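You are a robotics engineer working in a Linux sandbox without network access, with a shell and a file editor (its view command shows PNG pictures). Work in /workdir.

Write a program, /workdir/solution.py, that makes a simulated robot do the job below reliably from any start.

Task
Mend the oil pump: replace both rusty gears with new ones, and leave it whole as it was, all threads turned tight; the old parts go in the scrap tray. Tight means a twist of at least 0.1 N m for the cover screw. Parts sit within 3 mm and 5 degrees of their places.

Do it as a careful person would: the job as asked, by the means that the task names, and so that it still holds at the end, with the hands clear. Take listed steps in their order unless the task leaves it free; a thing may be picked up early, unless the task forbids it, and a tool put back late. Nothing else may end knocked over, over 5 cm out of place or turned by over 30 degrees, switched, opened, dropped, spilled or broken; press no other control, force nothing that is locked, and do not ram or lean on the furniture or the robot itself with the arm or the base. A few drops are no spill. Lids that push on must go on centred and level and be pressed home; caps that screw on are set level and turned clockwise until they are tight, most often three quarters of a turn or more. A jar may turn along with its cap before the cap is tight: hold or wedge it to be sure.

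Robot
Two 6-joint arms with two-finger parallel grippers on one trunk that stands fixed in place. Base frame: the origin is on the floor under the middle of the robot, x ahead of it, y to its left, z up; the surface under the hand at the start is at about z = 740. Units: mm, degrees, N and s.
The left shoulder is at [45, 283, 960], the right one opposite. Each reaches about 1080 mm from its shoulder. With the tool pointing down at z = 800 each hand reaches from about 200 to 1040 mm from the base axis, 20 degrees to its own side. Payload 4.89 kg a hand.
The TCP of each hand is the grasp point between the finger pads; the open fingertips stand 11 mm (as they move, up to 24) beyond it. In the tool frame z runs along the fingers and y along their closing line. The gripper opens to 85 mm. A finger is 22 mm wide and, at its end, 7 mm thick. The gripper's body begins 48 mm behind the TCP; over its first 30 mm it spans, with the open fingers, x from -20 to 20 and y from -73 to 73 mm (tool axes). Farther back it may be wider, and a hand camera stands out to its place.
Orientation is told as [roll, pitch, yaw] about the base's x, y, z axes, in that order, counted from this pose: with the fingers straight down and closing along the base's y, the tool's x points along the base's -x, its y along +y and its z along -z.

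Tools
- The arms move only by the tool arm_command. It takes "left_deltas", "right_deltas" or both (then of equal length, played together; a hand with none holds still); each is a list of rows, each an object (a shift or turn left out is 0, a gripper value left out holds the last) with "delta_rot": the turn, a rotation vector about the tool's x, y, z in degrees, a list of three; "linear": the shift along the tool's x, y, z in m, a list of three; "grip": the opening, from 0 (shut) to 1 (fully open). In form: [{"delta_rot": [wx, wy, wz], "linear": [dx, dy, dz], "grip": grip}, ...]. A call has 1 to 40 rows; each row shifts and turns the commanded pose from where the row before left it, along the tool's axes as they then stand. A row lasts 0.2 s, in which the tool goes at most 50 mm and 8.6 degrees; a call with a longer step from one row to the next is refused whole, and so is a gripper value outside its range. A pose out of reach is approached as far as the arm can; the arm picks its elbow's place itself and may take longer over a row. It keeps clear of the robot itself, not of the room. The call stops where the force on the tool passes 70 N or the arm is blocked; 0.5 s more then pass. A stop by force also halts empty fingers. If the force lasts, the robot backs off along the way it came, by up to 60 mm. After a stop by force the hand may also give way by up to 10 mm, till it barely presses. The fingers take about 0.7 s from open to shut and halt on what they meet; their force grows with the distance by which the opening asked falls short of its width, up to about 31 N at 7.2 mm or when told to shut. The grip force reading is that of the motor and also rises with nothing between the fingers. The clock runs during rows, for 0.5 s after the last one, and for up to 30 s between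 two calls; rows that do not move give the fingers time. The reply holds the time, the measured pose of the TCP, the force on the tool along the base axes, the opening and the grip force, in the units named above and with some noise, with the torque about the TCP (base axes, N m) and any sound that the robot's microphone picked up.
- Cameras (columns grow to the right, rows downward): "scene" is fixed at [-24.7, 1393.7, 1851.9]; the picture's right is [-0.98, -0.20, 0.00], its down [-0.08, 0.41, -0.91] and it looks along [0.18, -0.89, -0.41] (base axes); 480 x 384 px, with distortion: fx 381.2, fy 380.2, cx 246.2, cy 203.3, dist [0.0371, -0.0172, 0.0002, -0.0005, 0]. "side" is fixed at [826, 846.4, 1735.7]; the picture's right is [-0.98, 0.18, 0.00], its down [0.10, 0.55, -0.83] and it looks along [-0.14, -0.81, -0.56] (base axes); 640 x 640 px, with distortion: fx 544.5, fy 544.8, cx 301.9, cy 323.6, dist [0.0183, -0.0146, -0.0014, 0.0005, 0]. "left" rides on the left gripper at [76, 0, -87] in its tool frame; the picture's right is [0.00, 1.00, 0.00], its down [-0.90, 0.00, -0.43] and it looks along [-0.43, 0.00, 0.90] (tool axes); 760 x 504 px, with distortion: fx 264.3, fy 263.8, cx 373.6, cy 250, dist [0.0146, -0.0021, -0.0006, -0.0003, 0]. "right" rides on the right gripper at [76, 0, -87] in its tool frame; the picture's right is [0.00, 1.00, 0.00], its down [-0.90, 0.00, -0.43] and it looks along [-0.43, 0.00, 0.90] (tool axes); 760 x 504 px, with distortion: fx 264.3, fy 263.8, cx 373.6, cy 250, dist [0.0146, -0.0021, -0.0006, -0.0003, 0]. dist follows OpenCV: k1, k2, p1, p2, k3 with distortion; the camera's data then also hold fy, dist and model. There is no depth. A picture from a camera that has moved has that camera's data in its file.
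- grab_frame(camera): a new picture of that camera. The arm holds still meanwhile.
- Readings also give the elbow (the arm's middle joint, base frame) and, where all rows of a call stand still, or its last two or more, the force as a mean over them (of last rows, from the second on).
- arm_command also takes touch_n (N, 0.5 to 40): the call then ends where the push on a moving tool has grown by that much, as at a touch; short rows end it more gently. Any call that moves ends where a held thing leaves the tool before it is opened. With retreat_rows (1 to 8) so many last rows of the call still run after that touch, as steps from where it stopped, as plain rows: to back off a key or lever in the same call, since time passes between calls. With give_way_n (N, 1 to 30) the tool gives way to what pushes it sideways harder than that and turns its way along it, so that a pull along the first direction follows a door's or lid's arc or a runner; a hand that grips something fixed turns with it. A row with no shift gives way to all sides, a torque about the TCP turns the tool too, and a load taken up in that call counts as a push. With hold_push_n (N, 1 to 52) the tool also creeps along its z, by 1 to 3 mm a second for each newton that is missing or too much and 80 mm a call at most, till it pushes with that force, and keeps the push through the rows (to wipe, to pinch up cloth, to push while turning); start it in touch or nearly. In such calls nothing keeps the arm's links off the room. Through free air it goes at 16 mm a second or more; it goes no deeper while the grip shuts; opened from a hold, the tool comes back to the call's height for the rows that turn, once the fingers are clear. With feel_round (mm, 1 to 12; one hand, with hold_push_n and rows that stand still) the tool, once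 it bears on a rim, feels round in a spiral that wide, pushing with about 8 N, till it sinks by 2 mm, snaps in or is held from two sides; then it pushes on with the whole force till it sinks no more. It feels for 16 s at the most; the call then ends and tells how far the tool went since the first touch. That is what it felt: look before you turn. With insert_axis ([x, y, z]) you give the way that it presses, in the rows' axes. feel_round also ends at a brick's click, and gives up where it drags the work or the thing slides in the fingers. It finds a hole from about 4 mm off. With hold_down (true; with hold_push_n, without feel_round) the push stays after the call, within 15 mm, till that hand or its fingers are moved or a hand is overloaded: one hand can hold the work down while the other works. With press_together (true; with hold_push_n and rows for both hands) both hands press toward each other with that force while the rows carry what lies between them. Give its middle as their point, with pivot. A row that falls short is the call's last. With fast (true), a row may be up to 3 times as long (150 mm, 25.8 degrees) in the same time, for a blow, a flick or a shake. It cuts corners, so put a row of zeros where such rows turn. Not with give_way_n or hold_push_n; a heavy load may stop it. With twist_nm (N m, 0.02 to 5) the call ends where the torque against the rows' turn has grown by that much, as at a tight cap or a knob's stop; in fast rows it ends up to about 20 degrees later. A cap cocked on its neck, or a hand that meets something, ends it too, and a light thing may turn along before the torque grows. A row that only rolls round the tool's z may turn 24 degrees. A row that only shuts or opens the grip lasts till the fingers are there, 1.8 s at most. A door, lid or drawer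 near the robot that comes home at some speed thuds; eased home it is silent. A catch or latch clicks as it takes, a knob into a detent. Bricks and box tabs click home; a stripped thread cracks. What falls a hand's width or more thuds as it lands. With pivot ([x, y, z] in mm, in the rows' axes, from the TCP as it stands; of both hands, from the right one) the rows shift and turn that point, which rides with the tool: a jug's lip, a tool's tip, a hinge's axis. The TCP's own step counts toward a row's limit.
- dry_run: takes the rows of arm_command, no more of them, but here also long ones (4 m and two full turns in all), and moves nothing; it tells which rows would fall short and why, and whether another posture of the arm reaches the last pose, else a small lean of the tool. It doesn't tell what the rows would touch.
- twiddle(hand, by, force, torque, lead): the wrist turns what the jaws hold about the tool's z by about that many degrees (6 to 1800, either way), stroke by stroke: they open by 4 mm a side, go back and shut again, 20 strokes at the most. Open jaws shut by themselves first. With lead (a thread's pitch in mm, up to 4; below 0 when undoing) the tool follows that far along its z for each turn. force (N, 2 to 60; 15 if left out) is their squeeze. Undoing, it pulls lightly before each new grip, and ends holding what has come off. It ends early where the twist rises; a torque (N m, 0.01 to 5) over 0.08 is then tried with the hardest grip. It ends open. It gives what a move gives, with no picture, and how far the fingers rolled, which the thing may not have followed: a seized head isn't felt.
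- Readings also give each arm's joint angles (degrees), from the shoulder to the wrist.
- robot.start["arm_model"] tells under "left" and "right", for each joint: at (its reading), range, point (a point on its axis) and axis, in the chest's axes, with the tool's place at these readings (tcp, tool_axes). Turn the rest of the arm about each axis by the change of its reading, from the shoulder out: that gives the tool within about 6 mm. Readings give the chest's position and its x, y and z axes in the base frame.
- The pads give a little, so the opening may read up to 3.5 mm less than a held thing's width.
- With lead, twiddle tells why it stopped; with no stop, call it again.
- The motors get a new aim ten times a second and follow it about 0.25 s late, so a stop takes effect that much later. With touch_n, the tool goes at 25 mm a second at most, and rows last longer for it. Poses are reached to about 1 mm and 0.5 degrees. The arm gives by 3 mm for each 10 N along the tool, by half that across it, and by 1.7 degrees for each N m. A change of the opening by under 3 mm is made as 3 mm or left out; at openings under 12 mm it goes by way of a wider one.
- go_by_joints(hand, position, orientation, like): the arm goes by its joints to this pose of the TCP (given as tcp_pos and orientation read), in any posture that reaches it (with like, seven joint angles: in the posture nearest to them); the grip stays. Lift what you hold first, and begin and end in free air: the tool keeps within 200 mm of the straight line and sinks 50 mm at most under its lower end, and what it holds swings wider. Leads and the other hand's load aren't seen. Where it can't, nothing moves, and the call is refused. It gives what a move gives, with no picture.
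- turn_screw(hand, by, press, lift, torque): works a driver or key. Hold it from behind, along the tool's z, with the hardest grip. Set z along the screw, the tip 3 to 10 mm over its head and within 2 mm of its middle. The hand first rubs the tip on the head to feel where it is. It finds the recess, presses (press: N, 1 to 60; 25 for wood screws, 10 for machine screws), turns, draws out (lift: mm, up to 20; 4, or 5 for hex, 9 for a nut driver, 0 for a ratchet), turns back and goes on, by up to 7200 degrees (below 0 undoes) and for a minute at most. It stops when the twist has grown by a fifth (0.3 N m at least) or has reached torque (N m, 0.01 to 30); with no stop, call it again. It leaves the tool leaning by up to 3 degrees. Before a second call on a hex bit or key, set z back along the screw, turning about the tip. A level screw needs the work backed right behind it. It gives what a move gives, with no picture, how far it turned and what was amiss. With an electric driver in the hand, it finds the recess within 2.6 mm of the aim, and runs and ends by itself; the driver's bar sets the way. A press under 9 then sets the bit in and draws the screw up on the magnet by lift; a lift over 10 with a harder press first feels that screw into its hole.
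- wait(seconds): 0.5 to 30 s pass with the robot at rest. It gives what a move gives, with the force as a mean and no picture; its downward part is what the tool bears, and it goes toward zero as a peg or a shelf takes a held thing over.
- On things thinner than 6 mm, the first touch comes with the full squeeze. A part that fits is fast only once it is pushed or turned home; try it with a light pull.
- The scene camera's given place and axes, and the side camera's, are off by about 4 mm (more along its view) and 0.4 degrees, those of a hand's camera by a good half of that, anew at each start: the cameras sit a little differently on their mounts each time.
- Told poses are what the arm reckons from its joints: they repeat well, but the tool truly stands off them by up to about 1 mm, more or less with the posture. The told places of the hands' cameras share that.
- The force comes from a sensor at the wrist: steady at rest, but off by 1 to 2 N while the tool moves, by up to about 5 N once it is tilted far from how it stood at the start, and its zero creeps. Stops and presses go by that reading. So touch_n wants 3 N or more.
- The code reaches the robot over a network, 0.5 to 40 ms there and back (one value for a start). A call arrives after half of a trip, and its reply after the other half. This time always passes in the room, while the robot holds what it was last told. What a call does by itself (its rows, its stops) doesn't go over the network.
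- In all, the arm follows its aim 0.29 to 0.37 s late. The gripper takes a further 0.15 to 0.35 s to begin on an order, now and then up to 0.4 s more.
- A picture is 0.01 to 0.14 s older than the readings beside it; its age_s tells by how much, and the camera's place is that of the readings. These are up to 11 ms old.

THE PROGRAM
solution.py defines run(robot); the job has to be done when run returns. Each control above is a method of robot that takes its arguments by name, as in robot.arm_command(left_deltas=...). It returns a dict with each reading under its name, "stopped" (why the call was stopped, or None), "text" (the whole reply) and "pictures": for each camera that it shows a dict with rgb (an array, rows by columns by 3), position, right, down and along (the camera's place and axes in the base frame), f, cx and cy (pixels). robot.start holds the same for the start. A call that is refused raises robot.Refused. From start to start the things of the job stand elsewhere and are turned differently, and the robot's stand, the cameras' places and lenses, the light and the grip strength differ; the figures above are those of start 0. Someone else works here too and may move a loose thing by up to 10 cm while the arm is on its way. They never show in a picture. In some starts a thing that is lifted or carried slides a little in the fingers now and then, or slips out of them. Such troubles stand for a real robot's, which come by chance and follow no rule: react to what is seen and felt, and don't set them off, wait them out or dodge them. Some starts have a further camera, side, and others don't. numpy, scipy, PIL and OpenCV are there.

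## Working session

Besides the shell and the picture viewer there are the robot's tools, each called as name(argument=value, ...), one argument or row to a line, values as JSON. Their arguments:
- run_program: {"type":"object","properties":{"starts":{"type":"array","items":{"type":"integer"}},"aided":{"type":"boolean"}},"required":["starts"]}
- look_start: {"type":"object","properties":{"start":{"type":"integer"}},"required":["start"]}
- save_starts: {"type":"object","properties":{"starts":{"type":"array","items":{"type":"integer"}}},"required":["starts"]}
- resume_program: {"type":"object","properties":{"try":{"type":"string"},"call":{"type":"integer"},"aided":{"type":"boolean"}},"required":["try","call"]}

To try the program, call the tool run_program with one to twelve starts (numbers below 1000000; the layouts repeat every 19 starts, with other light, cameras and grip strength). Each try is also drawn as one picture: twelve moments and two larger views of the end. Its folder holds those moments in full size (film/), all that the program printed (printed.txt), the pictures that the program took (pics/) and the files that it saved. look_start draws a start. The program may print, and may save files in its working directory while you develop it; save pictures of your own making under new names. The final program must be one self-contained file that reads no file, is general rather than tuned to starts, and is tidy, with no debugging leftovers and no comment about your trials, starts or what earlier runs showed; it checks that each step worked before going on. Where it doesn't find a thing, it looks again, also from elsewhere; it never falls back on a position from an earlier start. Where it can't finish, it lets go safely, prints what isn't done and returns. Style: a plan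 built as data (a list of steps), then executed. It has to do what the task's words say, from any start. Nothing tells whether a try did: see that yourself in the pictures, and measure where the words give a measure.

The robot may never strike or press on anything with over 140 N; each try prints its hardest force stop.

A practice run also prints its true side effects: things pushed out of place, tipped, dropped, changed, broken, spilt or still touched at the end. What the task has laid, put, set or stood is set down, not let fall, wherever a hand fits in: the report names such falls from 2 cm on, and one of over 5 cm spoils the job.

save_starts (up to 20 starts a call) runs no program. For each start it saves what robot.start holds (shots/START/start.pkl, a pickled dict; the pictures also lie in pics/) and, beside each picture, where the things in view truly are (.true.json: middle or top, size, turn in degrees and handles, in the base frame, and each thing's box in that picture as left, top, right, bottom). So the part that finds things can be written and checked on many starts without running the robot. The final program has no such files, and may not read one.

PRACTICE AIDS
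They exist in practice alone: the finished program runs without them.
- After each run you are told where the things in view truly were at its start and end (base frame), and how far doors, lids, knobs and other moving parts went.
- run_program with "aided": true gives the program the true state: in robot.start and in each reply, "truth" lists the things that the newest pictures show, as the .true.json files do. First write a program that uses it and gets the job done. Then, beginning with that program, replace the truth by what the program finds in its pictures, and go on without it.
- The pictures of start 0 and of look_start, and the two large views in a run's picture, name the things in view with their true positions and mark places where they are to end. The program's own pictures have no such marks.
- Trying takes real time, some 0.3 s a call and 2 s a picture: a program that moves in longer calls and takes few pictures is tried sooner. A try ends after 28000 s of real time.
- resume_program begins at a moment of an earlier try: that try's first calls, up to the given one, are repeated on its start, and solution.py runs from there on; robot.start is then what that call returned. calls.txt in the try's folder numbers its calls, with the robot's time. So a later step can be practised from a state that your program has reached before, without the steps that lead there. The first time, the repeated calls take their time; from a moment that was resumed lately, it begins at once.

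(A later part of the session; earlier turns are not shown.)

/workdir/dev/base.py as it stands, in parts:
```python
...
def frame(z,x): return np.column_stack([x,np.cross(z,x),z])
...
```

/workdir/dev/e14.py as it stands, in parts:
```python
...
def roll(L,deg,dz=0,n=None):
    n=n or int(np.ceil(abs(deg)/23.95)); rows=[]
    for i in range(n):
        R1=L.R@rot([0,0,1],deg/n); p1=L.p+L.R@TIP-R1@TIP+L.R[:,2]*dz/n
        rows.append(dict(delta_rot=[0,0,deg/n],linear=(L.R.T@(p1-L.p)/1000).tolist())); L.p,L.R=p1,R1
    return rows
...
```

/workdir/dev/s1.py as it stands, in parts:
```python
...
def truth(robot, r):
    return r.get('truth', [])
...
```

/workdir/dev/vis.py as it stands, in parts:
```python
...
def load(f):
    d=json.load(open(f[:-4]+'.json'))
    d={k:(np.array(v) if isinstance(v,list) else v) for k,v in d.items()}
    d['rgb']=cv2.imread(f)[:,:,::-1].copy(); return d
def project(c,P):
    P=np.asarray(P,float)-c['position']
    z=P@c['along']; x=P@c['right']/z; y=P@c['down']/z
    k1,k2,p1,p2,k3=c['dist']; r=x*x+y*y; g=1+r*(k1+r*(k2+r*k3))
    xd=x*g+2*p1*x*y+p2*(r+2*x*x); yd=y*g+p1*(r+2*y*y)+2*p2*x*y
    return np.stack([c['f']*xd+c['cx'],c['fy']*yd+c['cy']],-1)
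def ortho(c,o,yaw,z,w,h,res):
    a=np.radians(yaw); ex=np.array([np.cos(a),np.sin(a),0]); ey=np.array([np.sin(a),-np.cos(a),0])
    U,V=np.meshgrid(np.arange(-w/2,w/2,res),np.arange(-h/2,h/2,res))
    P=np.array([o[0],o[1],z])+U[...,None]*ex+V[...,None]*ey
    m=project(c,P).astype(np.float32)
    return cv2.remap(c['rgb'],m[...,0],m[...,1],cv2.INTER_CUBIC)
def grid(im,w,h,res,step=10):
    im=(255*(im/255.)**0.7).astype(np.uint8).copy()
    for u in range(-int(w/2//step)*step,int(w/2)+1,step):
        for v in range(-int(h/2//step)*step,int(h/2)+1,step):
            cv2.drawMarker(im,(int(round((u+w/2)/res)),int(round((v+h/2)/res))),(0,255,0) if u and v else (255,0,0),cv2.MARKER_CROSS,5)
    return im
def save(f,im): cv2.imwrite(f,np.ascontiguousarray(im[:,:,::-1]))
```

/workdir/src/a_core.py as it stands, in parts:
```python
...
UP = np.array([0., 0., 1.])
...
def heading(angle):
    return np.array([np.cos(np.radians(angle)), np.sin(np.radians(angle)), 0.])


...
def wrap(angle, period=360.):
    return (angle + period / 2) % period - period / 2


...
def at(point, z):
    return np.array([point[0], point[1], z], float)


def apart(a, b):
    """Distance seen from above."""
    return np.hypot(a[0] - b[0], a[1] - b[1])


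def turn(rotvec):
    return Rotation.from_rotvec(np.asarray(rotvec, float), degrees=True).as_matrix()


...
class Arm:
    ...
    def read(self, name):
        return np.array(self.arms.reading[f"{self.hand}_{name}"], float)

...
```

View /tmp/m.png

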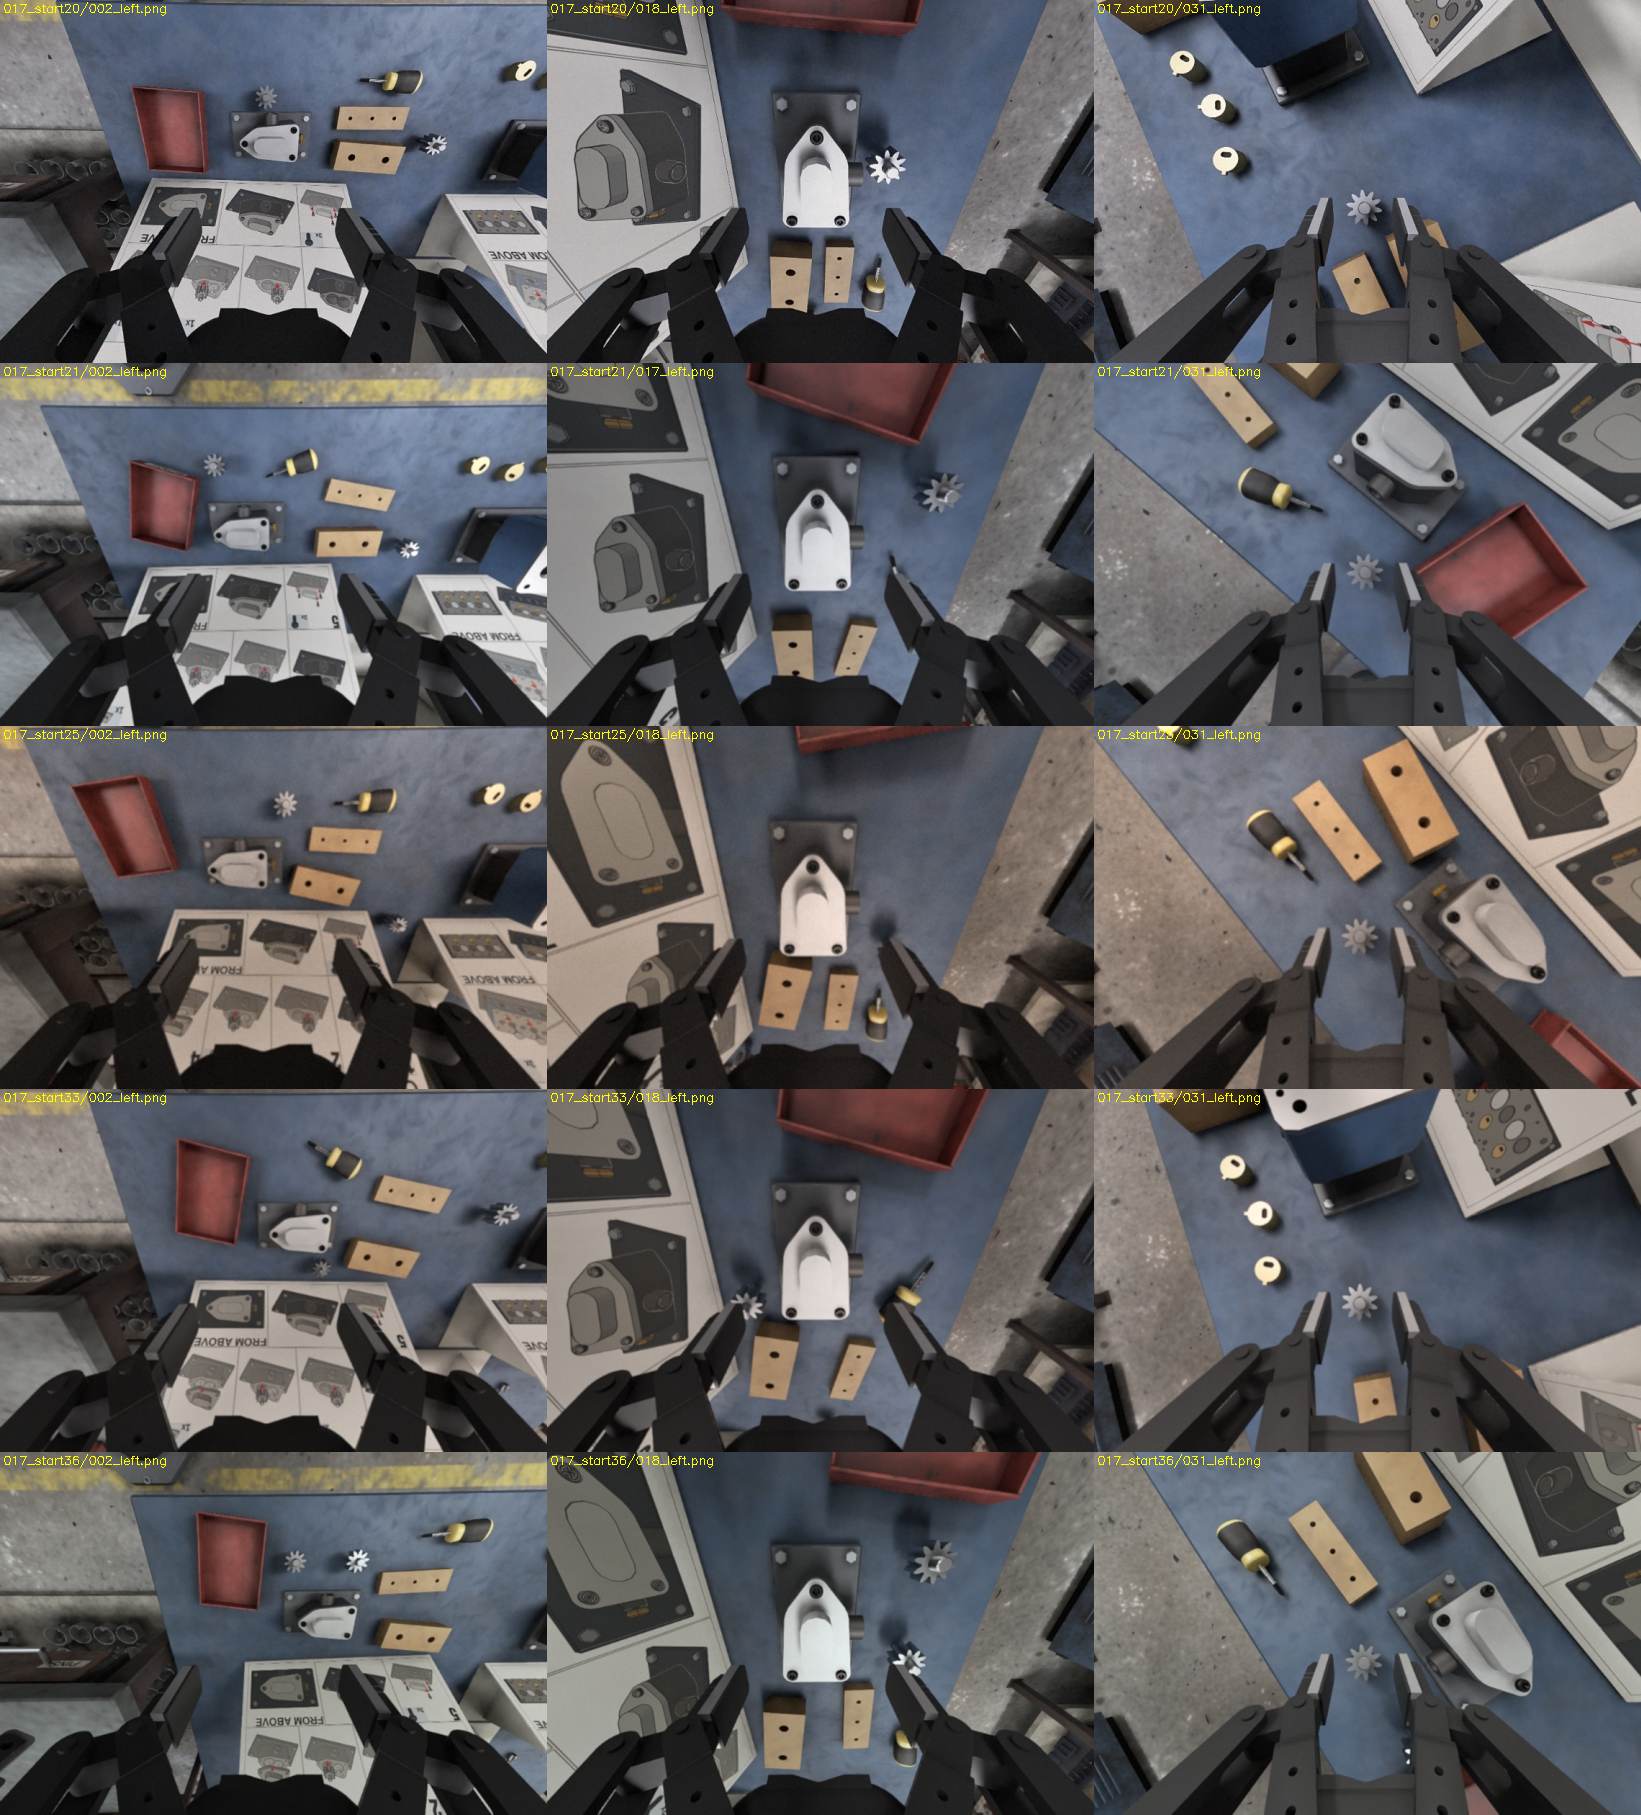

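```bash
cd /workdir && cat > /tmp/a.py <<'EOF'
import sys,glob,json; sys.path.insert(0,'dev')
from vis import *
np.set_printoptions(precision=2,suppress=True,linewidth=200)
hd=lambda a:np.array([np.cos(np.radians(a)),np.sin(np.radians(a)),0])
for d in sorted(glob.glob('runs/017_*')):
    T=json.load(open(d+'/truth.json')); fs=sorted(glob.glob(d+'/pics/*_left.png'))
    c=load(fs[1]); im=cv2.GaussianBlur(c['rgb'].astype(np.float32),(0,0),0.8)
    g=lambda n:[t for t in T if t['name'].startswith(n)][0]
    def col(P):
        u=project(c,np.array(P,float)); return im[int(round(u[1])),int(round(u[0]))]
    o=np.array(g('pump')['centre'],float)
    ring=np.array([col(o*[1,1,0]+[0,0,740]+r*hd(a)) for r in (85,110,130) for a in range(45,230,5)])
    tb=np.median(ring,0); ch=lambda v:np.log([(v[0]+6)/(v[2]+6),(v[0]+6)/(v[1]+6)])
    D=g('stubby'); dc=np.array(D['centre'],float)
    out={'cover':col(o+[0,0,12]),'tray':col(g('scrap')['centre']),'wood':col(np.array(g('screw block')['centre'])+[0,0,7]+20*hd(-135)),'collar':col(dc+3*hd(D['yaw'])+[0,0,8]),'handle':col(dc-20*hd(D['yaw'])+[0,0,17]),'gear':col(np.array(g('new')['centre'])+[9,0,14])}
    print(d,tb,ch(tb)); print('   ',' '.join('%s %s %d'%(k,ch(v)-ch(tb),v.mean()) for k,v in out.items()))
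EOF
python3 /tmp/a.py
cat > /tmp/b.py <<'EOF'
import sys,glob,json; sys.path.insert(0,'dev')
from vis import *
ims=[]
for s in (19,21,36):
    d='runs/017_start%d'%s
    T=json.load(open(d+'/truth.json')); fs=sorted(glob.glob(d+'/pics/*_left.png'))
    D=[t for t in T if t['name'].startswith('stubby')][0]
    ims.append(grid(ortho(load(fs[9]),D['centre'],D['yaw'],757,120,60,0.2),120,60,0.2))
c=load('runs/015_start0/pics/165_left.png')
ims2=[grid(ortho(c,(867,265),-135,z,120,90,0.2),120,90,0.2) for z in (748,764)]
save('/tmp/m.png',np.hstack([np.vstack(ims),np.vstack(ims2)]))
EOF
python3 /tmp/b.py
```

```text
runs/017_start19 [ 83.45  91.86 104.38] [-0.21 -0.09]
    cover [0.26 0.12] 179 tray [0.83 0.63] 101 wood [0.65 0.26] 150 collar [0.67 0.17] 192 handle [0.31 0.15] 79 gear [0.2 0.1] 105
runs/017_start20 [ 83.93  95.2  119.79] [-0.34 -0.12]
    cover [0.31 0.12] 169 tray [0.84 0.62] 110 wood [0.65 0.26] 151 collar [0.82 0.22] 155 handle [0.34 0.16] 76 gear [0.23 0.1 ] 122
runs/017_start21 [ 88.12  96.45 118.36] [-0.28 -0.08]
    cover [0.24 0.07] 172 tray [0.75 0.56] 114 wood [0.62 0.21] 175 collar [0.7  0.15] 194 handle [0.29 0.12] 80 gear [0.24 0.08] 161
runs/017_start25 [81.92 85.85 95.09] [-0.14 -0.04]
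    cover [0.29 0.13] 158 tray [0.67 0.5 ] 112 wood [0.68 0.29] 145 collar [0.73 0.2 ] 185 handle [0.33 0.16] 73 gear [0.26 0.13] 155
runs/017_start33 [86.32 87.17 98.68] [-0.13 -0.01]
    cover [0.18 0.04] 177 tray [0.74 0.57] 101 wood [0.53 0.18] 154 collar [0.64 0.12] 152 handle [0.22 0.08] 71 gear [0.2  0.06] 113
runs/017_start36 [77.24 87.11 98.75] [-0.23 -0.11]
    cover [0.24 0.1 ] 175 tray [0.84 0.65] 96 wood [0.6  0.24] 148 collar [0.85 0.21] 135 handle [0.26 0.13] 75 gear [0.19 0.09] 140
```

View /tmp/m.png

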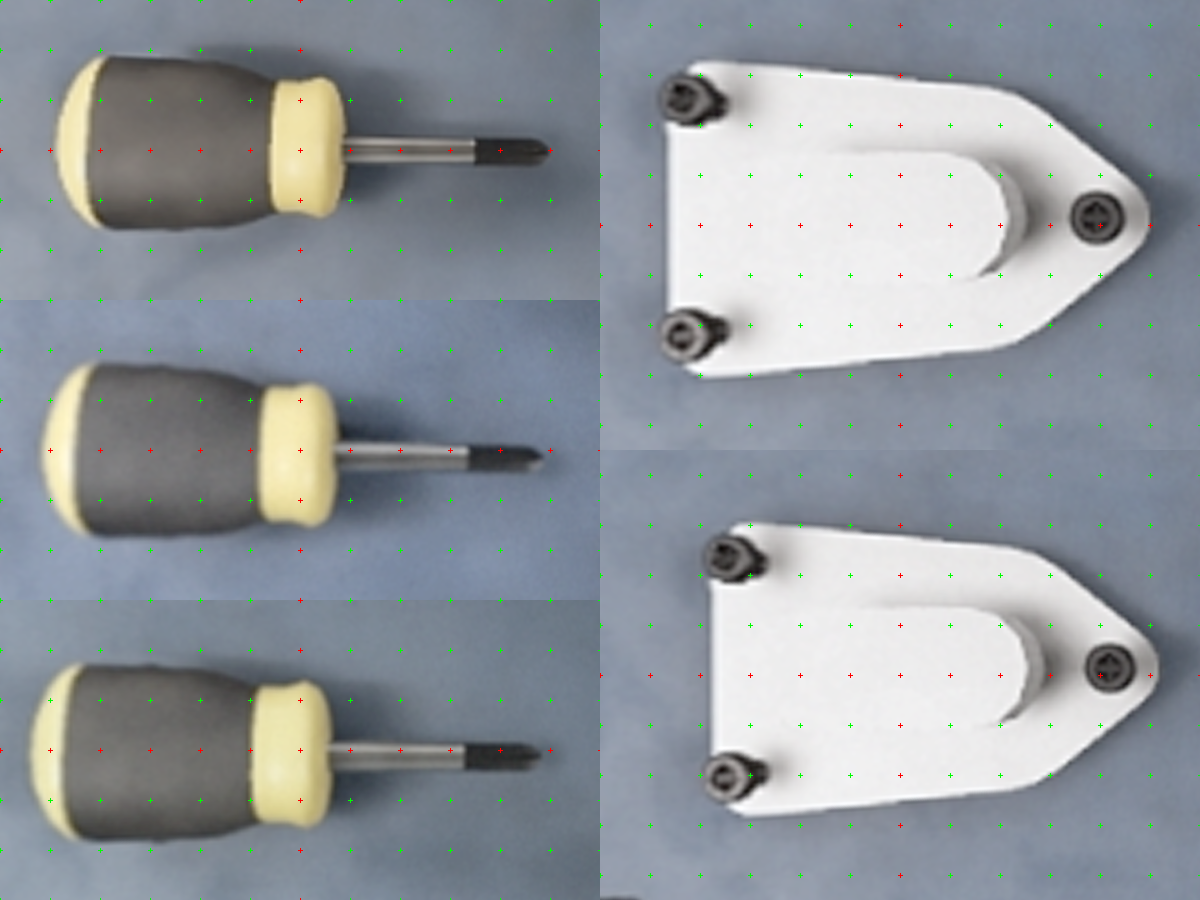

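```bash
cd /workdir && cat > src/b_vision.py <<'EOF'
# --------------------------------------------------------------------- parts
# Shapes are given in each part's own frame. The pump's x axis points at its single screw.

TABLE = 740.
PUMP_FACE, COVER_PLATE, COVER_RIDGE = 798., 8., 24.
SCREWS = np.array([[-40., -23., 0.], [-40., 23., 0.], [40., 0., 0.]])
SCREW_TOP, THREAD = 810., 6.
BORES = np.array([[-19.2, 0., 0.], [11.4, 0., 0.]])
GEAR_FACE, GEAR_TEETH, GEAR_STUB, GEAR_PITCH = 42., 21., 14., 36.
DRIVER_AXIS, DRIVER_GRIP, DRIVER_TIP = 17., -26., 48.
TRAY_RIM, TRAY_FLOOR, TRAY_SIZE = 30., 4., (110., 150.)


def place_of(pose, local):
    """Base-frame place of points given in the frame of a part with pose (place, angle)."""
    return pose[0] + np.asarray(local, float) @ turn(pose[1] * UP).T


def outline_of(polygon, step=1.):
    """Evenly spread points and outward normals of an anticlockwise polygon."""
    closed = np.vstack([polygon, polygon[:1]])
    length = np.r_[0., np.cumsum(np.linalg.norm(np.diff(closed, axis=0), axis=1))]
    marks = np.arange(0., length[-1], step)
    points = np.column_stack([np.interp(marks, length, closed[:, i]) for i in (0, 1)] + [0. * marks])
    normals = np.cross(np.roll(points, -1, 0) - np.roll(points, 1, 0), UP)
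    return points, normals / np.linalg.norm(normals, axis=1, keepdims=True)


def cover_shape():
    discs = [(-40., -23., 9.), (-40., 23., 9.), (40., 0., 9.), (11.4, 0., 26.5)]
    rim = [[x, y] + r * heading(a)[:2] for x, y, r in discs for a in range(0, 360, 6)]
    return cv2.convexHull(np.float32(rim))[:, 0].astype(float)


def gear_shape():
    flank = [(11.3, 12.), (13., 10.8), (15., 8.3), (16.8, 4.9), (18., 1.7)]
    tooth = [(r, -a) for r, a in flank] + flank[::-1]
    return np.array([r * heading(a + GEAR_PITCH * k)[:2] for k in range(10) for r, a in tooth])


COVER_SHAPE, GEAR_SHAPE = cover_shape(), gear_shape()
COVER_OUTLINE, GEAR_OUTLINE = outline_of(COVER_SHAPE), outline_of(GEAR_SHAPE, .6)


def depth_in(shape, x, y):
    """How far points lie inside a convex polygon; below zero outside."""
    edges = np.roll(shape, -1, 0) - shape
    edges /= np.linalg.norm(edges, axis=1, keepdims=True)
    return np.min([e[0] * (y - p[1]) - e[1] * (x - p[0]) for p, e in zip(shape, edges)], axis=0)


def mean_over(region):
    return region / region.sum()


# -------------------------------------------------------------------- vision

class View:
    """A picture of the left hand's camera, with the camera's corrected place."""

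    def __init__(self, picture, tool_place, tool_axes, opening, mount, white):
        self.picture, self.tool, self.opening = picture, (tool_place, tool_axes), opening
        self.correct(mount)
        self.balance(white)

    def correct(self, mount):
        told = np.column_stack([self.picture[k] for k in ("right", "down", "along")])
        self.place, self.axes = self.picture["position"] + told @ mount[:3], told @ turn(mount[3:])

    def balance(self, white):
        """Colour maps, with the cover's colour as white."""
        self.rgb = cv2.GaussianBlur(np.float32(self.picture["rgb"]), (0, 0), .5)
        self.grey = self.rgb.mean(2) / white.mean()
        self.steel = self.rgb[..., 0] / white[0]
        r, g, b = np.moveaxis(np.log(cv2.GaussianBlur(self.rgb, (0, 0), .7) / np.float32(white) + .04), 2, 0)
        self.blue = np.clip((b - r - .05) / .1, 0, 1)
        self.red = np.clip((r - g - .22) / .1, 0, 1)
        self.yellow = np.clip((g - b - 1.2 * abs(r - g) - .08) / .12, 0, 1)
        self.black = (1 - self.blue) * np.clip((.2 - r + b) / .1, 0, 1) * np.clip((.7 - self.grey) / .15, 0, 1)

    def pixel(self, points):
        camera = self.picture
        seen = (points - self.place) @ self.axes
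        depth = np.maximum(seen[..., 2], 1.)
        x, y = seen[..., 0] / depth, seen[..., 1] / depth
        k1, k2, p1, p2, k3 = camera.get("dist", np.zeros(5))
        square = x * x + y * y
        near = np.minimum(square, 4.)
        gain = 1 + near * (k1 + near * (k2 + near * k3))
        return np.stack([camera["f"] * (x * gain + 2 * p1 * x * y + p2 * (near + 2 * x * x)) + camera["cx"],
                         camera.get("fy", camera["f"]) * (y * gain + 2 * p2 * x * y + p1 * (near + 2 * y * y))
                         + camera["cy"]], -1)

    def shows(self, points):
        """Whether points are in the picture and not behind the hand's own gripper."""
        pixel = self.pixel(points)
        clear = np.all((pixel > 1) & (pixel < np.subtract(self.grey.shape[::-1], 2)), -1)
        eye, goal = (self.place - self.tool[0]) @ self.tool[1], (points - self.tool[0]) @ self.tool[1]
        for x in (12., 0., -12.):
            share = (eye[0] - x) / np.maximum(eye[0] - goal[..., 0], 1e-3)
            y, z = (eye[i] + share * (goal[..., i] - eye[i]) for i in (1, 2))
            beside = abs(y) - self.opening / 2
            finger = (z < 25.) & (beside > -1.5) & (beside < 16. + 1.1 * (25. - z))
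            clear &= ~((share < 1.) & (finger | (z < -34.)))
        return clear

    def sample(self, image, points):
        pixel = np.float32(self.pixel(points))
        return cv2.remap(image, pixel[..., 0], pixel[..., 1], cv2.INTER_LINEAR, borderMode=cv2.BORDER_REPLICATE)


def level_grid(centre, radius, step):
    """A square of points on the level plane through centre."""
    marks = step * np.arange(-int(radius / step), int(radius / step) + 1)
    x, y = np.meshgrid(marks, marks)
    return centre + np.stack([x, y, 0. * x], -1)


def correlate(image, kernel):
    return cv2.filter2D(np.float32(image), -1, np.float32(kernel), borderType=cv2.BORDER_CONSTANT)


def search(view, scorer, size, centre, radius, angles, step):
    """The best (score, pose) of a part near centre. scorer(sample) gives a function that
    scores every place of the grid, given the part's own coordinates round it."""
    grid = level_grid(centre, radius + size, step)
    shown = view.shows(grid)
    score_at = scorer(lambda image: view.sample(image, grid) * shown)
    around, best = level_grid(np.zeros(3), size, step), (-np.inf, None)
    near = np.linalg.norm(grid - centre, axis=-1) <= radius
    for angle in angles:
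        own = around @ turn(angle * UP)
        scores = np.where(near, score_at(own[..., 0], own[..., 1]), -np.inf)
        index = np.unravel_index(scores.argmax(), scores.shape)
        if scores[index] > best[0]:
            best = (scores[index], (grid[index], angle))
    return best


def find(view, scorer, size, centre, radius):
    """A coarse search at all angles, then a fine one."""
    score, pose = search(view, scorer, size, centre, radius, np.arange(-180., 180., 8.), 2.)
    return search(view, scorer, size, pose[0], 5., pose[1] + np.arange(-7., 7.5), .6)


def find_pump(view, centre, radius):
    """The shut pump: a bright cover with three black screw heads, on darker ground."""
    def scorer(sample):
        grey, shown = sample(view.grey), sample(np.ones_like(view.grey))

        def score(x, y):
            depth = depth_in(COVER_SHAPE, x, y)
            to_screw = [np.hypot(x - s[0], y - s[1]) for s in SCREWS]
            plate = correlate(grey, mean_over((depth > 2.) & (np.min(to_screw, 0) > 7.)))
            heads = np.max([correlate(grey, mean_over(d < 4.)) for d in to_screw], 0)
            band = mean_over((depth < -2.) & (depth > -10.))
            whole = correlate(shown, band) > .9
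            return whole * (plate - np.maximum(heads, .8 * correlate(grey, band))) / (plate + .3)
        return score
    return find(view, scorer, 66., at(centre, SCREW_TOP - 3.), radius)


def find_cover(view, centre, radius):
    """The cover as it lies on the bench."""
    def scorer(sample):
        bright = sample(np.clip((view.grey - .45) / .25, 0, 1) * (1 - view.blue))
        blue = sample(view.blue)

        def score(x, y):
            depth = depth_in(COVER_SHAPE, x, y)
            to_screw = np.min([np.hypot(x - s[0], y - s[1]) for s in SCREWS], 0)
            return (correlate(bright, mean_over((depth > 0.) & (to_screw > 9.)) - .3 * mean_over(to_screw < 4.))
                    * correlate(blue, mean_over((depth < 0.) & (depth > -10.))))
        return score
    return find(view, scorer, 66., at(centre, TABLE + COVER_PLATE), radius)


def find_driver(view, centre, radius):
    """The lying screwdriver: yellow cap, black handle, yellow collar. Its x axis points at the tip."""
    def scorer(sample):
        yellow, black = sample(view.yellow), sample(view.black)

        def score(x, y):
            half = np.interp(x, [-49., -46., -41., -22., -7., 7.], [0., 11., 17., 17., 13., 13.], left=-1, right=-1)
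            body = abs(y) < half
            cap, collar, handle = body & (x < -41.), body & (x > -7.), body & (x >= -41.) & (x <= -7.)
            around = ~body & (x > -56.) & (x < 14.) & (abs(y) < 24.)
            shaft = (x > 7.) & (x < DRIVER_TIP) & (abs(y) < 2.5)
            in_yellow = .15 * mean_over(cap) + .45 * mean_over(collar) - .4 * mean_over(handle) - .4 * mean_over(around)
            in_black = .3 * mean_over(handle) + .1 * mean_over(shaft) - .2 * mean_over(around & ~shaft)
            return correlate(yellow, in_yellow) + correlate(black, in_black)
        return score
    return find(view, scorer, 62., at(centre, TABLE + DRIVER_AXIS), radius)


def find_tray(view, centre, radius):
    def scorer(sample):
        red = sample(view.red)

        def score(x, y):
            depth = np.minimum(TRAY_SIZE[0] / 2 - abs(x), TRAY_SIZE[1] / 2 - abs(y))
            return correlate(red, mean_over((depth > 0.) & (depth < 20.)) - mean_over((depth < 0.) & (depth > -12.)))
        return score
    return find(view, scorer, 108., at(centre, TABLE + TRAY_RIM), radius)


def star_map(view, grid, step):
    """For each place of the grid, how much it looks like a ten-toothed wheel; the angle gives the teeth."""
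    shown = view.shows(grid)
    image = view.sample(view.steel, grid)
    around = level_grid(np.zeros(3), 19., step)
    radius, angle = np.hypot(around[..., 0], around[..., 1]), np.arctan2(around[..., 1], around[..., 0])
    ring = mean_over(np.clip(3.5 - abs(radius - 14.5), 0., 1.5))
    wave = correlate(image, ring * np.cos(10 * angle)) + 1j * correlate(image, ring * np.sin(10 * angle))
    spread = correlate(image ** 2, ring) - correlate(image, ring) ** 2
    return wave * np.sqrt(2 / (np.maximum(spread, 0.) + .002)) * (correlate(shown, ring) > .8)


def find_gears(views, centre, radius, step=1.):
    """(score, pose) of the gears that stand with their faces at centre's height, the best first."""
    grid = level_grid(centre, radius + 20., step)
    waves = np.array([star_map(view, grid, step) for view in views])
    wave = np.take_along_axis(waves, abs(waves).argmax(0)[None], 0)[0]
    scores = abs(wave) * (np.linalg.norm(grid - centre, axis=-1) <= radius)
    peaks = np.argwhere((scores == ndimage.maximum_filter(scores, int(30 / step))) & (scores > .3))
    found = [(scores[i, j], (grid[i, j], np.degrees(np.angle(wave[i, j])) / 10)) for i, j in peaks]
    return sorted(found, key=lambda gear: -gear[0])


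def fit_outline(view, image, outline, pose, reaches=(2.5, 1.5, 1.), usable=None):
    """Pull a bright part's level outline on to the picture's edges; gives the pose and the share that fits."""
    place, angle = np.array(pose[0]), pose[1]
    for reach in reaches:
        points, normals = place_of((place, angle), outline[0]), outline[1] @ turn(angle * UP).T
        marks = np.arange(-reach - .6, reach + .61, .1)
        across = points[:, None] + marks[:, None] * normals[:, None]
        fall = -ndimage.gaussian_filter1d(view.sample(image, across), 3., axis=1, order=1)[:, 6:-6]
        found, strength = marks[6:-6][fall.argmax(1)], fall.max(1)
        keep = view.shows(across[:, ::6]).all(1) & (True if usable is None else usable(points))
        if keep.sum() < 20:
            return pose, 0.
        weight = np.clip(strength / max(np.median(strength[keep]), 1e-4), 0., 1.) * keep
        arm = points - place
        system = np.column_stack([normals[:, :2], np.cross(arm, normals)[:, 2]])
        change = np.zeros(3)
        for scale in (reach, reach / 2, .4, .3, .3):
            trust = weight / (1 + ((found - system @ change) / scale) ** 2)
            change = np.linalg.lstsq(system * trust[:, None], found * trust, rcond=None)[0]
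        place, angle = place + at(change, 0.), angle + np.degrees(change[2])
    return (place, angle), np.mean((abs(found - system @ change) < .5)[keep] & (weight[keep] > .25))


def dark_spot(view, point, radius, reach):
    """The middle of a round dark spot near point, on point's level plane, or None."""
    step = .25
    grid = level_grid(point, reach + radius + 4., step)
    grey = view.sample(view.grey, grid)
    around = np.linalg.norm(level_grid(np.zeros(3), radius + 3., step), axis=-1)
    contrast = correlate(grey, mean_over((around > radius + .5) & (around < radius + 3.)) - mean_over(around < radius))
    contrast[np.linalg.norm(grid - point, axis=-1) > reach] = -1.
    middle = grid[np.unravel_index(contrast.argmax(), contrast.shape)]
    for _ in range(3):
        distance = np.linalg.norm(grid - middle, axis=-1)
        dark, light = np.median(grey[distance < radius]), np.median(grey[abs(distance - radius - 2.) < 1.])
        if dark > .6 * light or not view.shows(grid[distance < radius + 2.]).all():
            return None
        weight = np.clip(.5 + 3. * ((dark + light) / 2 - grey) / (light - dark), 0., 1.) * (distance < radius + 2.)
        middle = np.tensordot(mean_over(weight), grid, 2)
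    return middle


def calibrate(views, pump):
    """From pictures of the three screw heads, all round: the camera's error on its mount,
    the pump's pose and the scatter left, in pixels."""
    mount, height = np.zeros(6), SCREW_TOP - 2.5
    unknown = np.r_[mount, pump[0][:2], height, pump[1]]
    for reach in (7., 2.):
        heads = place_of((unknown[6:9], unknown[9]), SCREWS)
        spots = [(view, i, dark_spot(view, heads[i], 5.3, reach)) for view in views for i in range(3)]
        spots = [(view, i, view.pixel(spot)) for view, i, spot in spots if spot is not None]
        if len(spots) < 2 * len(views):
            return np.zeros(6), pump, np.inf

        def misses(guess):
            for view in views:
                view.correct(guess[:6])
            heads = place_of((guess[6:9], guess[9]), SCREWS)
            return np.r_[np.ravel([view.pixel(heads[i]) - pixel for view, i, pixel in spots]) / .4,
                         guess[:6] / [2., 2., 4., .4, .4, .4], (guess[8] - height) / .5]
        unknown = least_squares(misses, unknown, loss="soft_l1", f_scale=1.5).x
        scatter = .4 * np.sqrt(np.mean(misses(unknown)[:-7] ** 2))
    return unknown[:6], (at(unknown[6:8], PUMP_FACE), unknown[9]), scatter

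EOF
cat > dev/lib.py <<'EOF'
import sys,glob,json,time,types,pickle
import numpy as np, cv2
sys.path.insert(0,'/workdir/dev')
import vis
np.set_printoptions(precision=2,suppress=True,linewidth=200)
S=types.ModuleType('S')
exec(''.join(open(f).read() for f in sorted(glob.glob('/workdir/src/[a-z]_*.py'))),S.__dict__)
CR=np.array([0,1,0.]); 
def tool_of(c):
    M=np.column_stack([c['right'],c['down'],c['along']])
    a=np.radians(25.5); Mt=np.array([[0,-np.cos(a),-np.sin(a)],[1,0,0],[0,-np.sin(a),np.cos(a)]])
    R=M@Mt.T; return c['position']-R@[75.7,0,-87.5],R
def view(f,opening=85,mount=np.zeros(6),white=np.array([170.,170,170])):
    c=vis.load(f); p,R=tool_of(c); return S.View(c,p,R,opening,mount,white)
EOF
cat > /tmp/a.py <<'EOF'
import sys; sys.path.insert(0,'dev')
from lib import *
for d in sorted(glob.glob('runs/017_*')):
    T=json.load(open(d+'/truth.json')); fs=sorted(glob.glob(d+'/pics/*_left.png'))
    g=lambda n:[t for t in T if t['name'].startswith(n)]
    err=lambda r,t,per=360:'%.2f %s %.1f'%(r[0],(r[1][0]-t['centre'])[:2],S.wrap(r[1][1]-t['yaw'],per))
    v=view(fs[1]); t0=time.time()
    r=S.find_pump(v,np.array([780,0,0.]),250); print(d,'pump',err(r,g('pump')[0]),'%.1fs'%(time.time()-t0))
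    pump=r[1]
    white=np.median(v.sample(v.rgb,S.place_of(pump,S.level_grid(np.zeros(3),14,2))).reshape(-1,3),0)
    vs=[view(f,white=white) for f in fs[5:9]]+[view(fs[3],white=white)]
    t0=time.time(); mount,pump,sc=S.calibrate(vs,pump); print('  white',white,'mount',mount,'pump',pump[0][:2]-g('pump')[0]['centre'][:2],'%.2f'%pump[1],'scatter %.2f'%sc,'%.1fs'%(time.time()-t0))
    V=[view(f,mount=mount,white=white) for f in fs[1:5]]
    t0=time.time()
    c=S.place_of(pump,[-70,0,0])
    print('  driver',[err(S.find_driver(v,c,380),g('stubby')[0]) for v in V[:3]],err(S.find_driver(view(fs[9],60,mount,white),g('stubby')[0]['centre'],60),g('stubby')[0]),'%.1fs'%(time.time()-t0))
    print('  tray',[err(S.find_tray(v,c,380),g('scrap')[0],180) for v in V[:2]])
    gs=[t for t in g('new gear')]
    for k,vv in [('all',V)]+[(i,[v]) for i,v in enumerate(V)]:
        G=S.find_gears(vv,S.at(c,782),380)
        print('  gears',k,[err(r,min(gs,key=lambda t:S.apart(t['centre'],r[1][0])),36) for r in G[:4]])
    for f,t in zip(fs[10:],gs):
        v=view(f,40,mount,white); G=S.find_gears([v],S.at(t['centre'],782),30,.5)
        p,q=S.fit_outline(v,v.steel,S.GEAR_OUTLINE,G[0][1]); print('  close',err(G[0],t,36),'fit',err((q,p),t,36))
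EOF
python3 /tmp/a.py
```

```text
runs/017_start19 pump 0.53 [-2.  1.] -1.0 2.8s
  white [183.15 178.32 172.97] mount [ 0.5   0.74  0.38 -0.23  0.15 -0.08] pump [ 0.   -0.26] -134.92 scatter 0.13 0.2s
  driver ['0.72 [4.43 4.91] 0.0', '0.33 [ -82.17 -427.09] -173.0', '0.82 [1.83 2.31] 0.0'] 0.88 [1.2 0.8] -1.0 3.0s
  tray ['0.89 [1.63 1.11] 0.0', '0.97 [0.03 0.31] 1.0']
  gears all ['0.82 [-0.57  0.31] 0.1', '0.61 [0.43 1.31] 0.0', '0.39 [ 250.43 -254.69] 4.3', '0.36 [ 152.43 -324.69] 2.7']
  gears 0 ['0.77 [-0.57  0.31] 0.2', '0.61 [0.43 1.31] 0.0', '0.39 [ 250.43 -254.69] 4.3', '0.36 [ 152.43 -324.69] 2.7']
  gears 1 ['0.82 [-0.57  0.31] 0.1', '0.33 [155.43  34.31] 1.5', '0.31 [-25.57 -67.69] 11.3']
  gears 2 ['0.69 [0.43 0.31] 0.2']
  gears 3 ['0.38 [-0.57 -1.69] -3.9']
  close 0.74 [0.  0.5] -0.1 fit 0.99 [-0.13  0.3 ] -0.1
  close 0.68 [-0.5  0. ] -0.2 fit 0.99 [-0.33 -0.38] 0.1
runs/017_start20 pump 0.50 [-2.8  1. ] -1.0 2.9s
  white [167.85 167.55 172.36] mount [-0.05  1.09  1.69 -0.12  0.22 -0.18] pump [-0.16  0.38] -134.97 scatter 0.11 0.2s
  driver ['0.74 [2.71 3.3 ] 0.0', '0.32 [-118.69 -426.9 ] -169.0', '0.83 [1.91 2.7 ] 0.0'] 0.86 [1.2 2. ] -1.0 3.1s
  tray ['0.82 [2.11 1.9 ] 0.0', '0.94 [ 0.71 -0.1 ] 0.0']
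  gears all ['0.78 [0.31 0.9 ] -0.2', '0.69 [0.31 0.9 ] 0.8', '0.33 [-83.69 -79.1 ] 5.7', '0.31 [ -54.69 -110.1 ] 1.5']
  gears 0 ['0.69 [0.31 0.9 ] -0.3', '0.68 [0.31 0.9 ] 0.1']
  gears 1 ['0.78 [0.31 0.9 ] -0.2', '0.33 [-83.69 -79.1 ] 5.7', '0.31 [ -54.69 -110.1 ] 1.5']
  gears 2 ['0.74 [-0.69  0.9 ] -0.1', '0.65 [0.31 0.9 ] 0.1']
  gears 3 ['0.69 [0.31 0.9 ] 0.8', '0.30 [-14.69  24.9 ] 10.0']
  close 0.63 [0.  0.5] -0.3 fit 0.98 [-0.27  0.31] -0.2
  close 0.66 [0. 1.] 0.2 fit 0.99 [0.07 0.65] 0.4
runs/017_start21 pump 0.51 [-0.2  0.8] 1.0 2.8s
  white [168.5  170.39 174.56] mount [-1.66 -0.38  1.6   0.01  0.21 -0.16] pump [ 0.06 -0.74] -134.74 scatter 0.13 0.2s
  driver ['0.77 [-1.07  0.38] -2.0', '0.63 [1.73 7.58] -2.0', '0.80 [-0.47 -1.02] 0.0'] 0.85 [1.2 1.4] -1.0 2.9s
  tray ['0.82 [2.13 2.38] 0.0', '0.97 [-0.07  0.38] 1.0']
  gears all ['0.81 [-0.67  0.98] 0.5', '0.63 [0.33 1.98] 0.8', '0.31 [-66.67 -73.02] -8.3', '0.31 [-39.67 -58.02] -7.4']
  gears 0 ['0.80 [-0.67 -0.02] 0.7', '0.50 [-0.67  1.98] 0.2']
  gears 1 ['0.81 [-0.67  0.98] 0.5', '0.31 [-66.67 -73.02] -8.3', '0.31 [-39.67 -58.02] -7.4', '0.31 [139.33  18.98] 4.1']
  gears 2 ['0.71 [-0.67 -0.02] 0.4', '0.63 [0.33 1.98] 0.8']
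  gears 3 ['0.48 [ 0.33 -0.02] -0.6']
  close 0.69 [0.5 0.5] 0.1 fit 0.99 [0.53 0.11] 0.3
  close 0.72 [0. 0.] 0.6 fit 0.99 [0.21 0.08] 0.5
runs/017_start25 pump 0.49 [-1.6 -1.4] 0.0 2.7s
  white [170.04 155.39 146.18] mount [ 1.07 -0.25  1.43  0.2   0.3  -0.06] pump [0.1  0.02] -134.90 scatter 0.20 0.2s
  driver ['0.79 [1.91 4.6 ] 1.0', '0.33 [ -46.69 -382.  ] -175.0', '0.81 [1.91 4.  ] 1.0'] 0.86 [1.4 2.6] -1.0 2.9s
  tray ['0.70 [1.11 2.2 ] -1.0', '0.96 [-0.09  0.8 ] 0.0']
  gears all ['0.77 [-1.49 -0.4 ] 0.3', '0.43 [0.51 0.6 ] 0.6', '0.30 [-163.49 -147.4 ] 14.5']
  gears 0 ['0.69 [-1.49  1.6 ] 0.1', '0.30 [-0.49  2.6 ] 1.0']
  gears 1 ['0.66 [-0.49  1.6 ] 0.3', '0.30 [-163.49 -147.4 ] 14.5']
  gears 2 ['0.77 [-1.49 -0.4 ] 0.3']
  gears 3 ['0.43 [0.51 0.6 ] 0.6']
  close 0.59 [0.  0.5] 0.0 fit 0.95 [-0.24  0.12] 0.0
  close 0.68 [-0.5  0. ] -0.1 fit 0.96 [-0.8  -0.18] -0.1
runs/017_start33 pump 0.52 [0.8 0.2] -1.0 2.7s
  white [180.88 173.99 170.47] mount [ 0.22 -0.79  5.02  0.31  0.33 -0.16] pump [0.14 0.88] -134.94 scatter 0.14 0.2s
  driver ['0.82 [1.19 2.23] 2.0', '0.71 [4.59 4.03] 4.0', '0.69 [38.59 15.43] -178.0'] 0.88 [2. 2.] -1.0 3.0s
  tray ['0.93 [1.19 2.83] 0.0', '0.97 [-0.01  2.03] 0.0']
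  gears all ['0.72 [-0.41  2.43] 0.8', '0.57 [0.59 2.43] -0.1']
  gears 0 ['0.65 [0.59 4.43] 0.4', '0.57 [0.59 2.43] -0.1']
  gears 1 []
  gears 2 ['0.68 [0.59 2.43] -0.6', '0.55 [0.59 1.43] -0.1']
  gears 3 ['0.72 [-0.41  2.43] 0.8']
  close 0.65 [0.5 1.5] -0.2 fit 0.99 [0.37 1.48] -0.3
  close 0.72 [-0.5  2. ] -0.5 fit 0.97 [-0.46  1.67] -0.3
runs/017_start36 pump 0.53 [-0.8  2.2] 0.0 2.8s
  white [172.86 174.95 171.71] mount [-0.66 -1.21  4.73 -0.15  0.14  0.32] pump [0.15 0.24] -135.02 scatter 0.18 0.2s
  driver ['0.69 [5.06 8.72] -2.0', '0.31 [ -10.94 -422.68] -176.0', '0.76 [3.06 4.12] -1.0'] 0.87 [1.4 2.8] -1.0 3.0s
  tray ['0.95 [-0.74  2.12] -1.0', '0.77 [ 2.86 -2.88] -1.0']
  gears all ['0.83 [0.66 1.72] 0.1', '0.83 [-0.34  1.72] 0.2', '0.32 [ 71.66 -32.28] 1.4', '0.31 [ -51.34 -154.28] -14.9']
  gears 0 ['0.83 [-0.34  1.72] 0.2', '0.73 [-0.34  1.72] -0.1']
  gears 1 ['0.83 [0.66 1.72] 0.1', '0.70 [0.66 1.72] 0.1', '0.32 [ 71.66 -32.28] 1.4', '0.31 [ -51.34 -154.28] -14.9']
  gears 2 ['0.81 [-0.34  0.72] 0.3', '0.69 [0.66 0.72] 0.2']
  gears 3 []
  close 0.74 [1. 1.] 0.2 fit 0.99 [0.69 0.97] 0.2
  close 0.73 [0.  0.5] -0.1 fit 0.99 [-0.    0.47] 0.0
```

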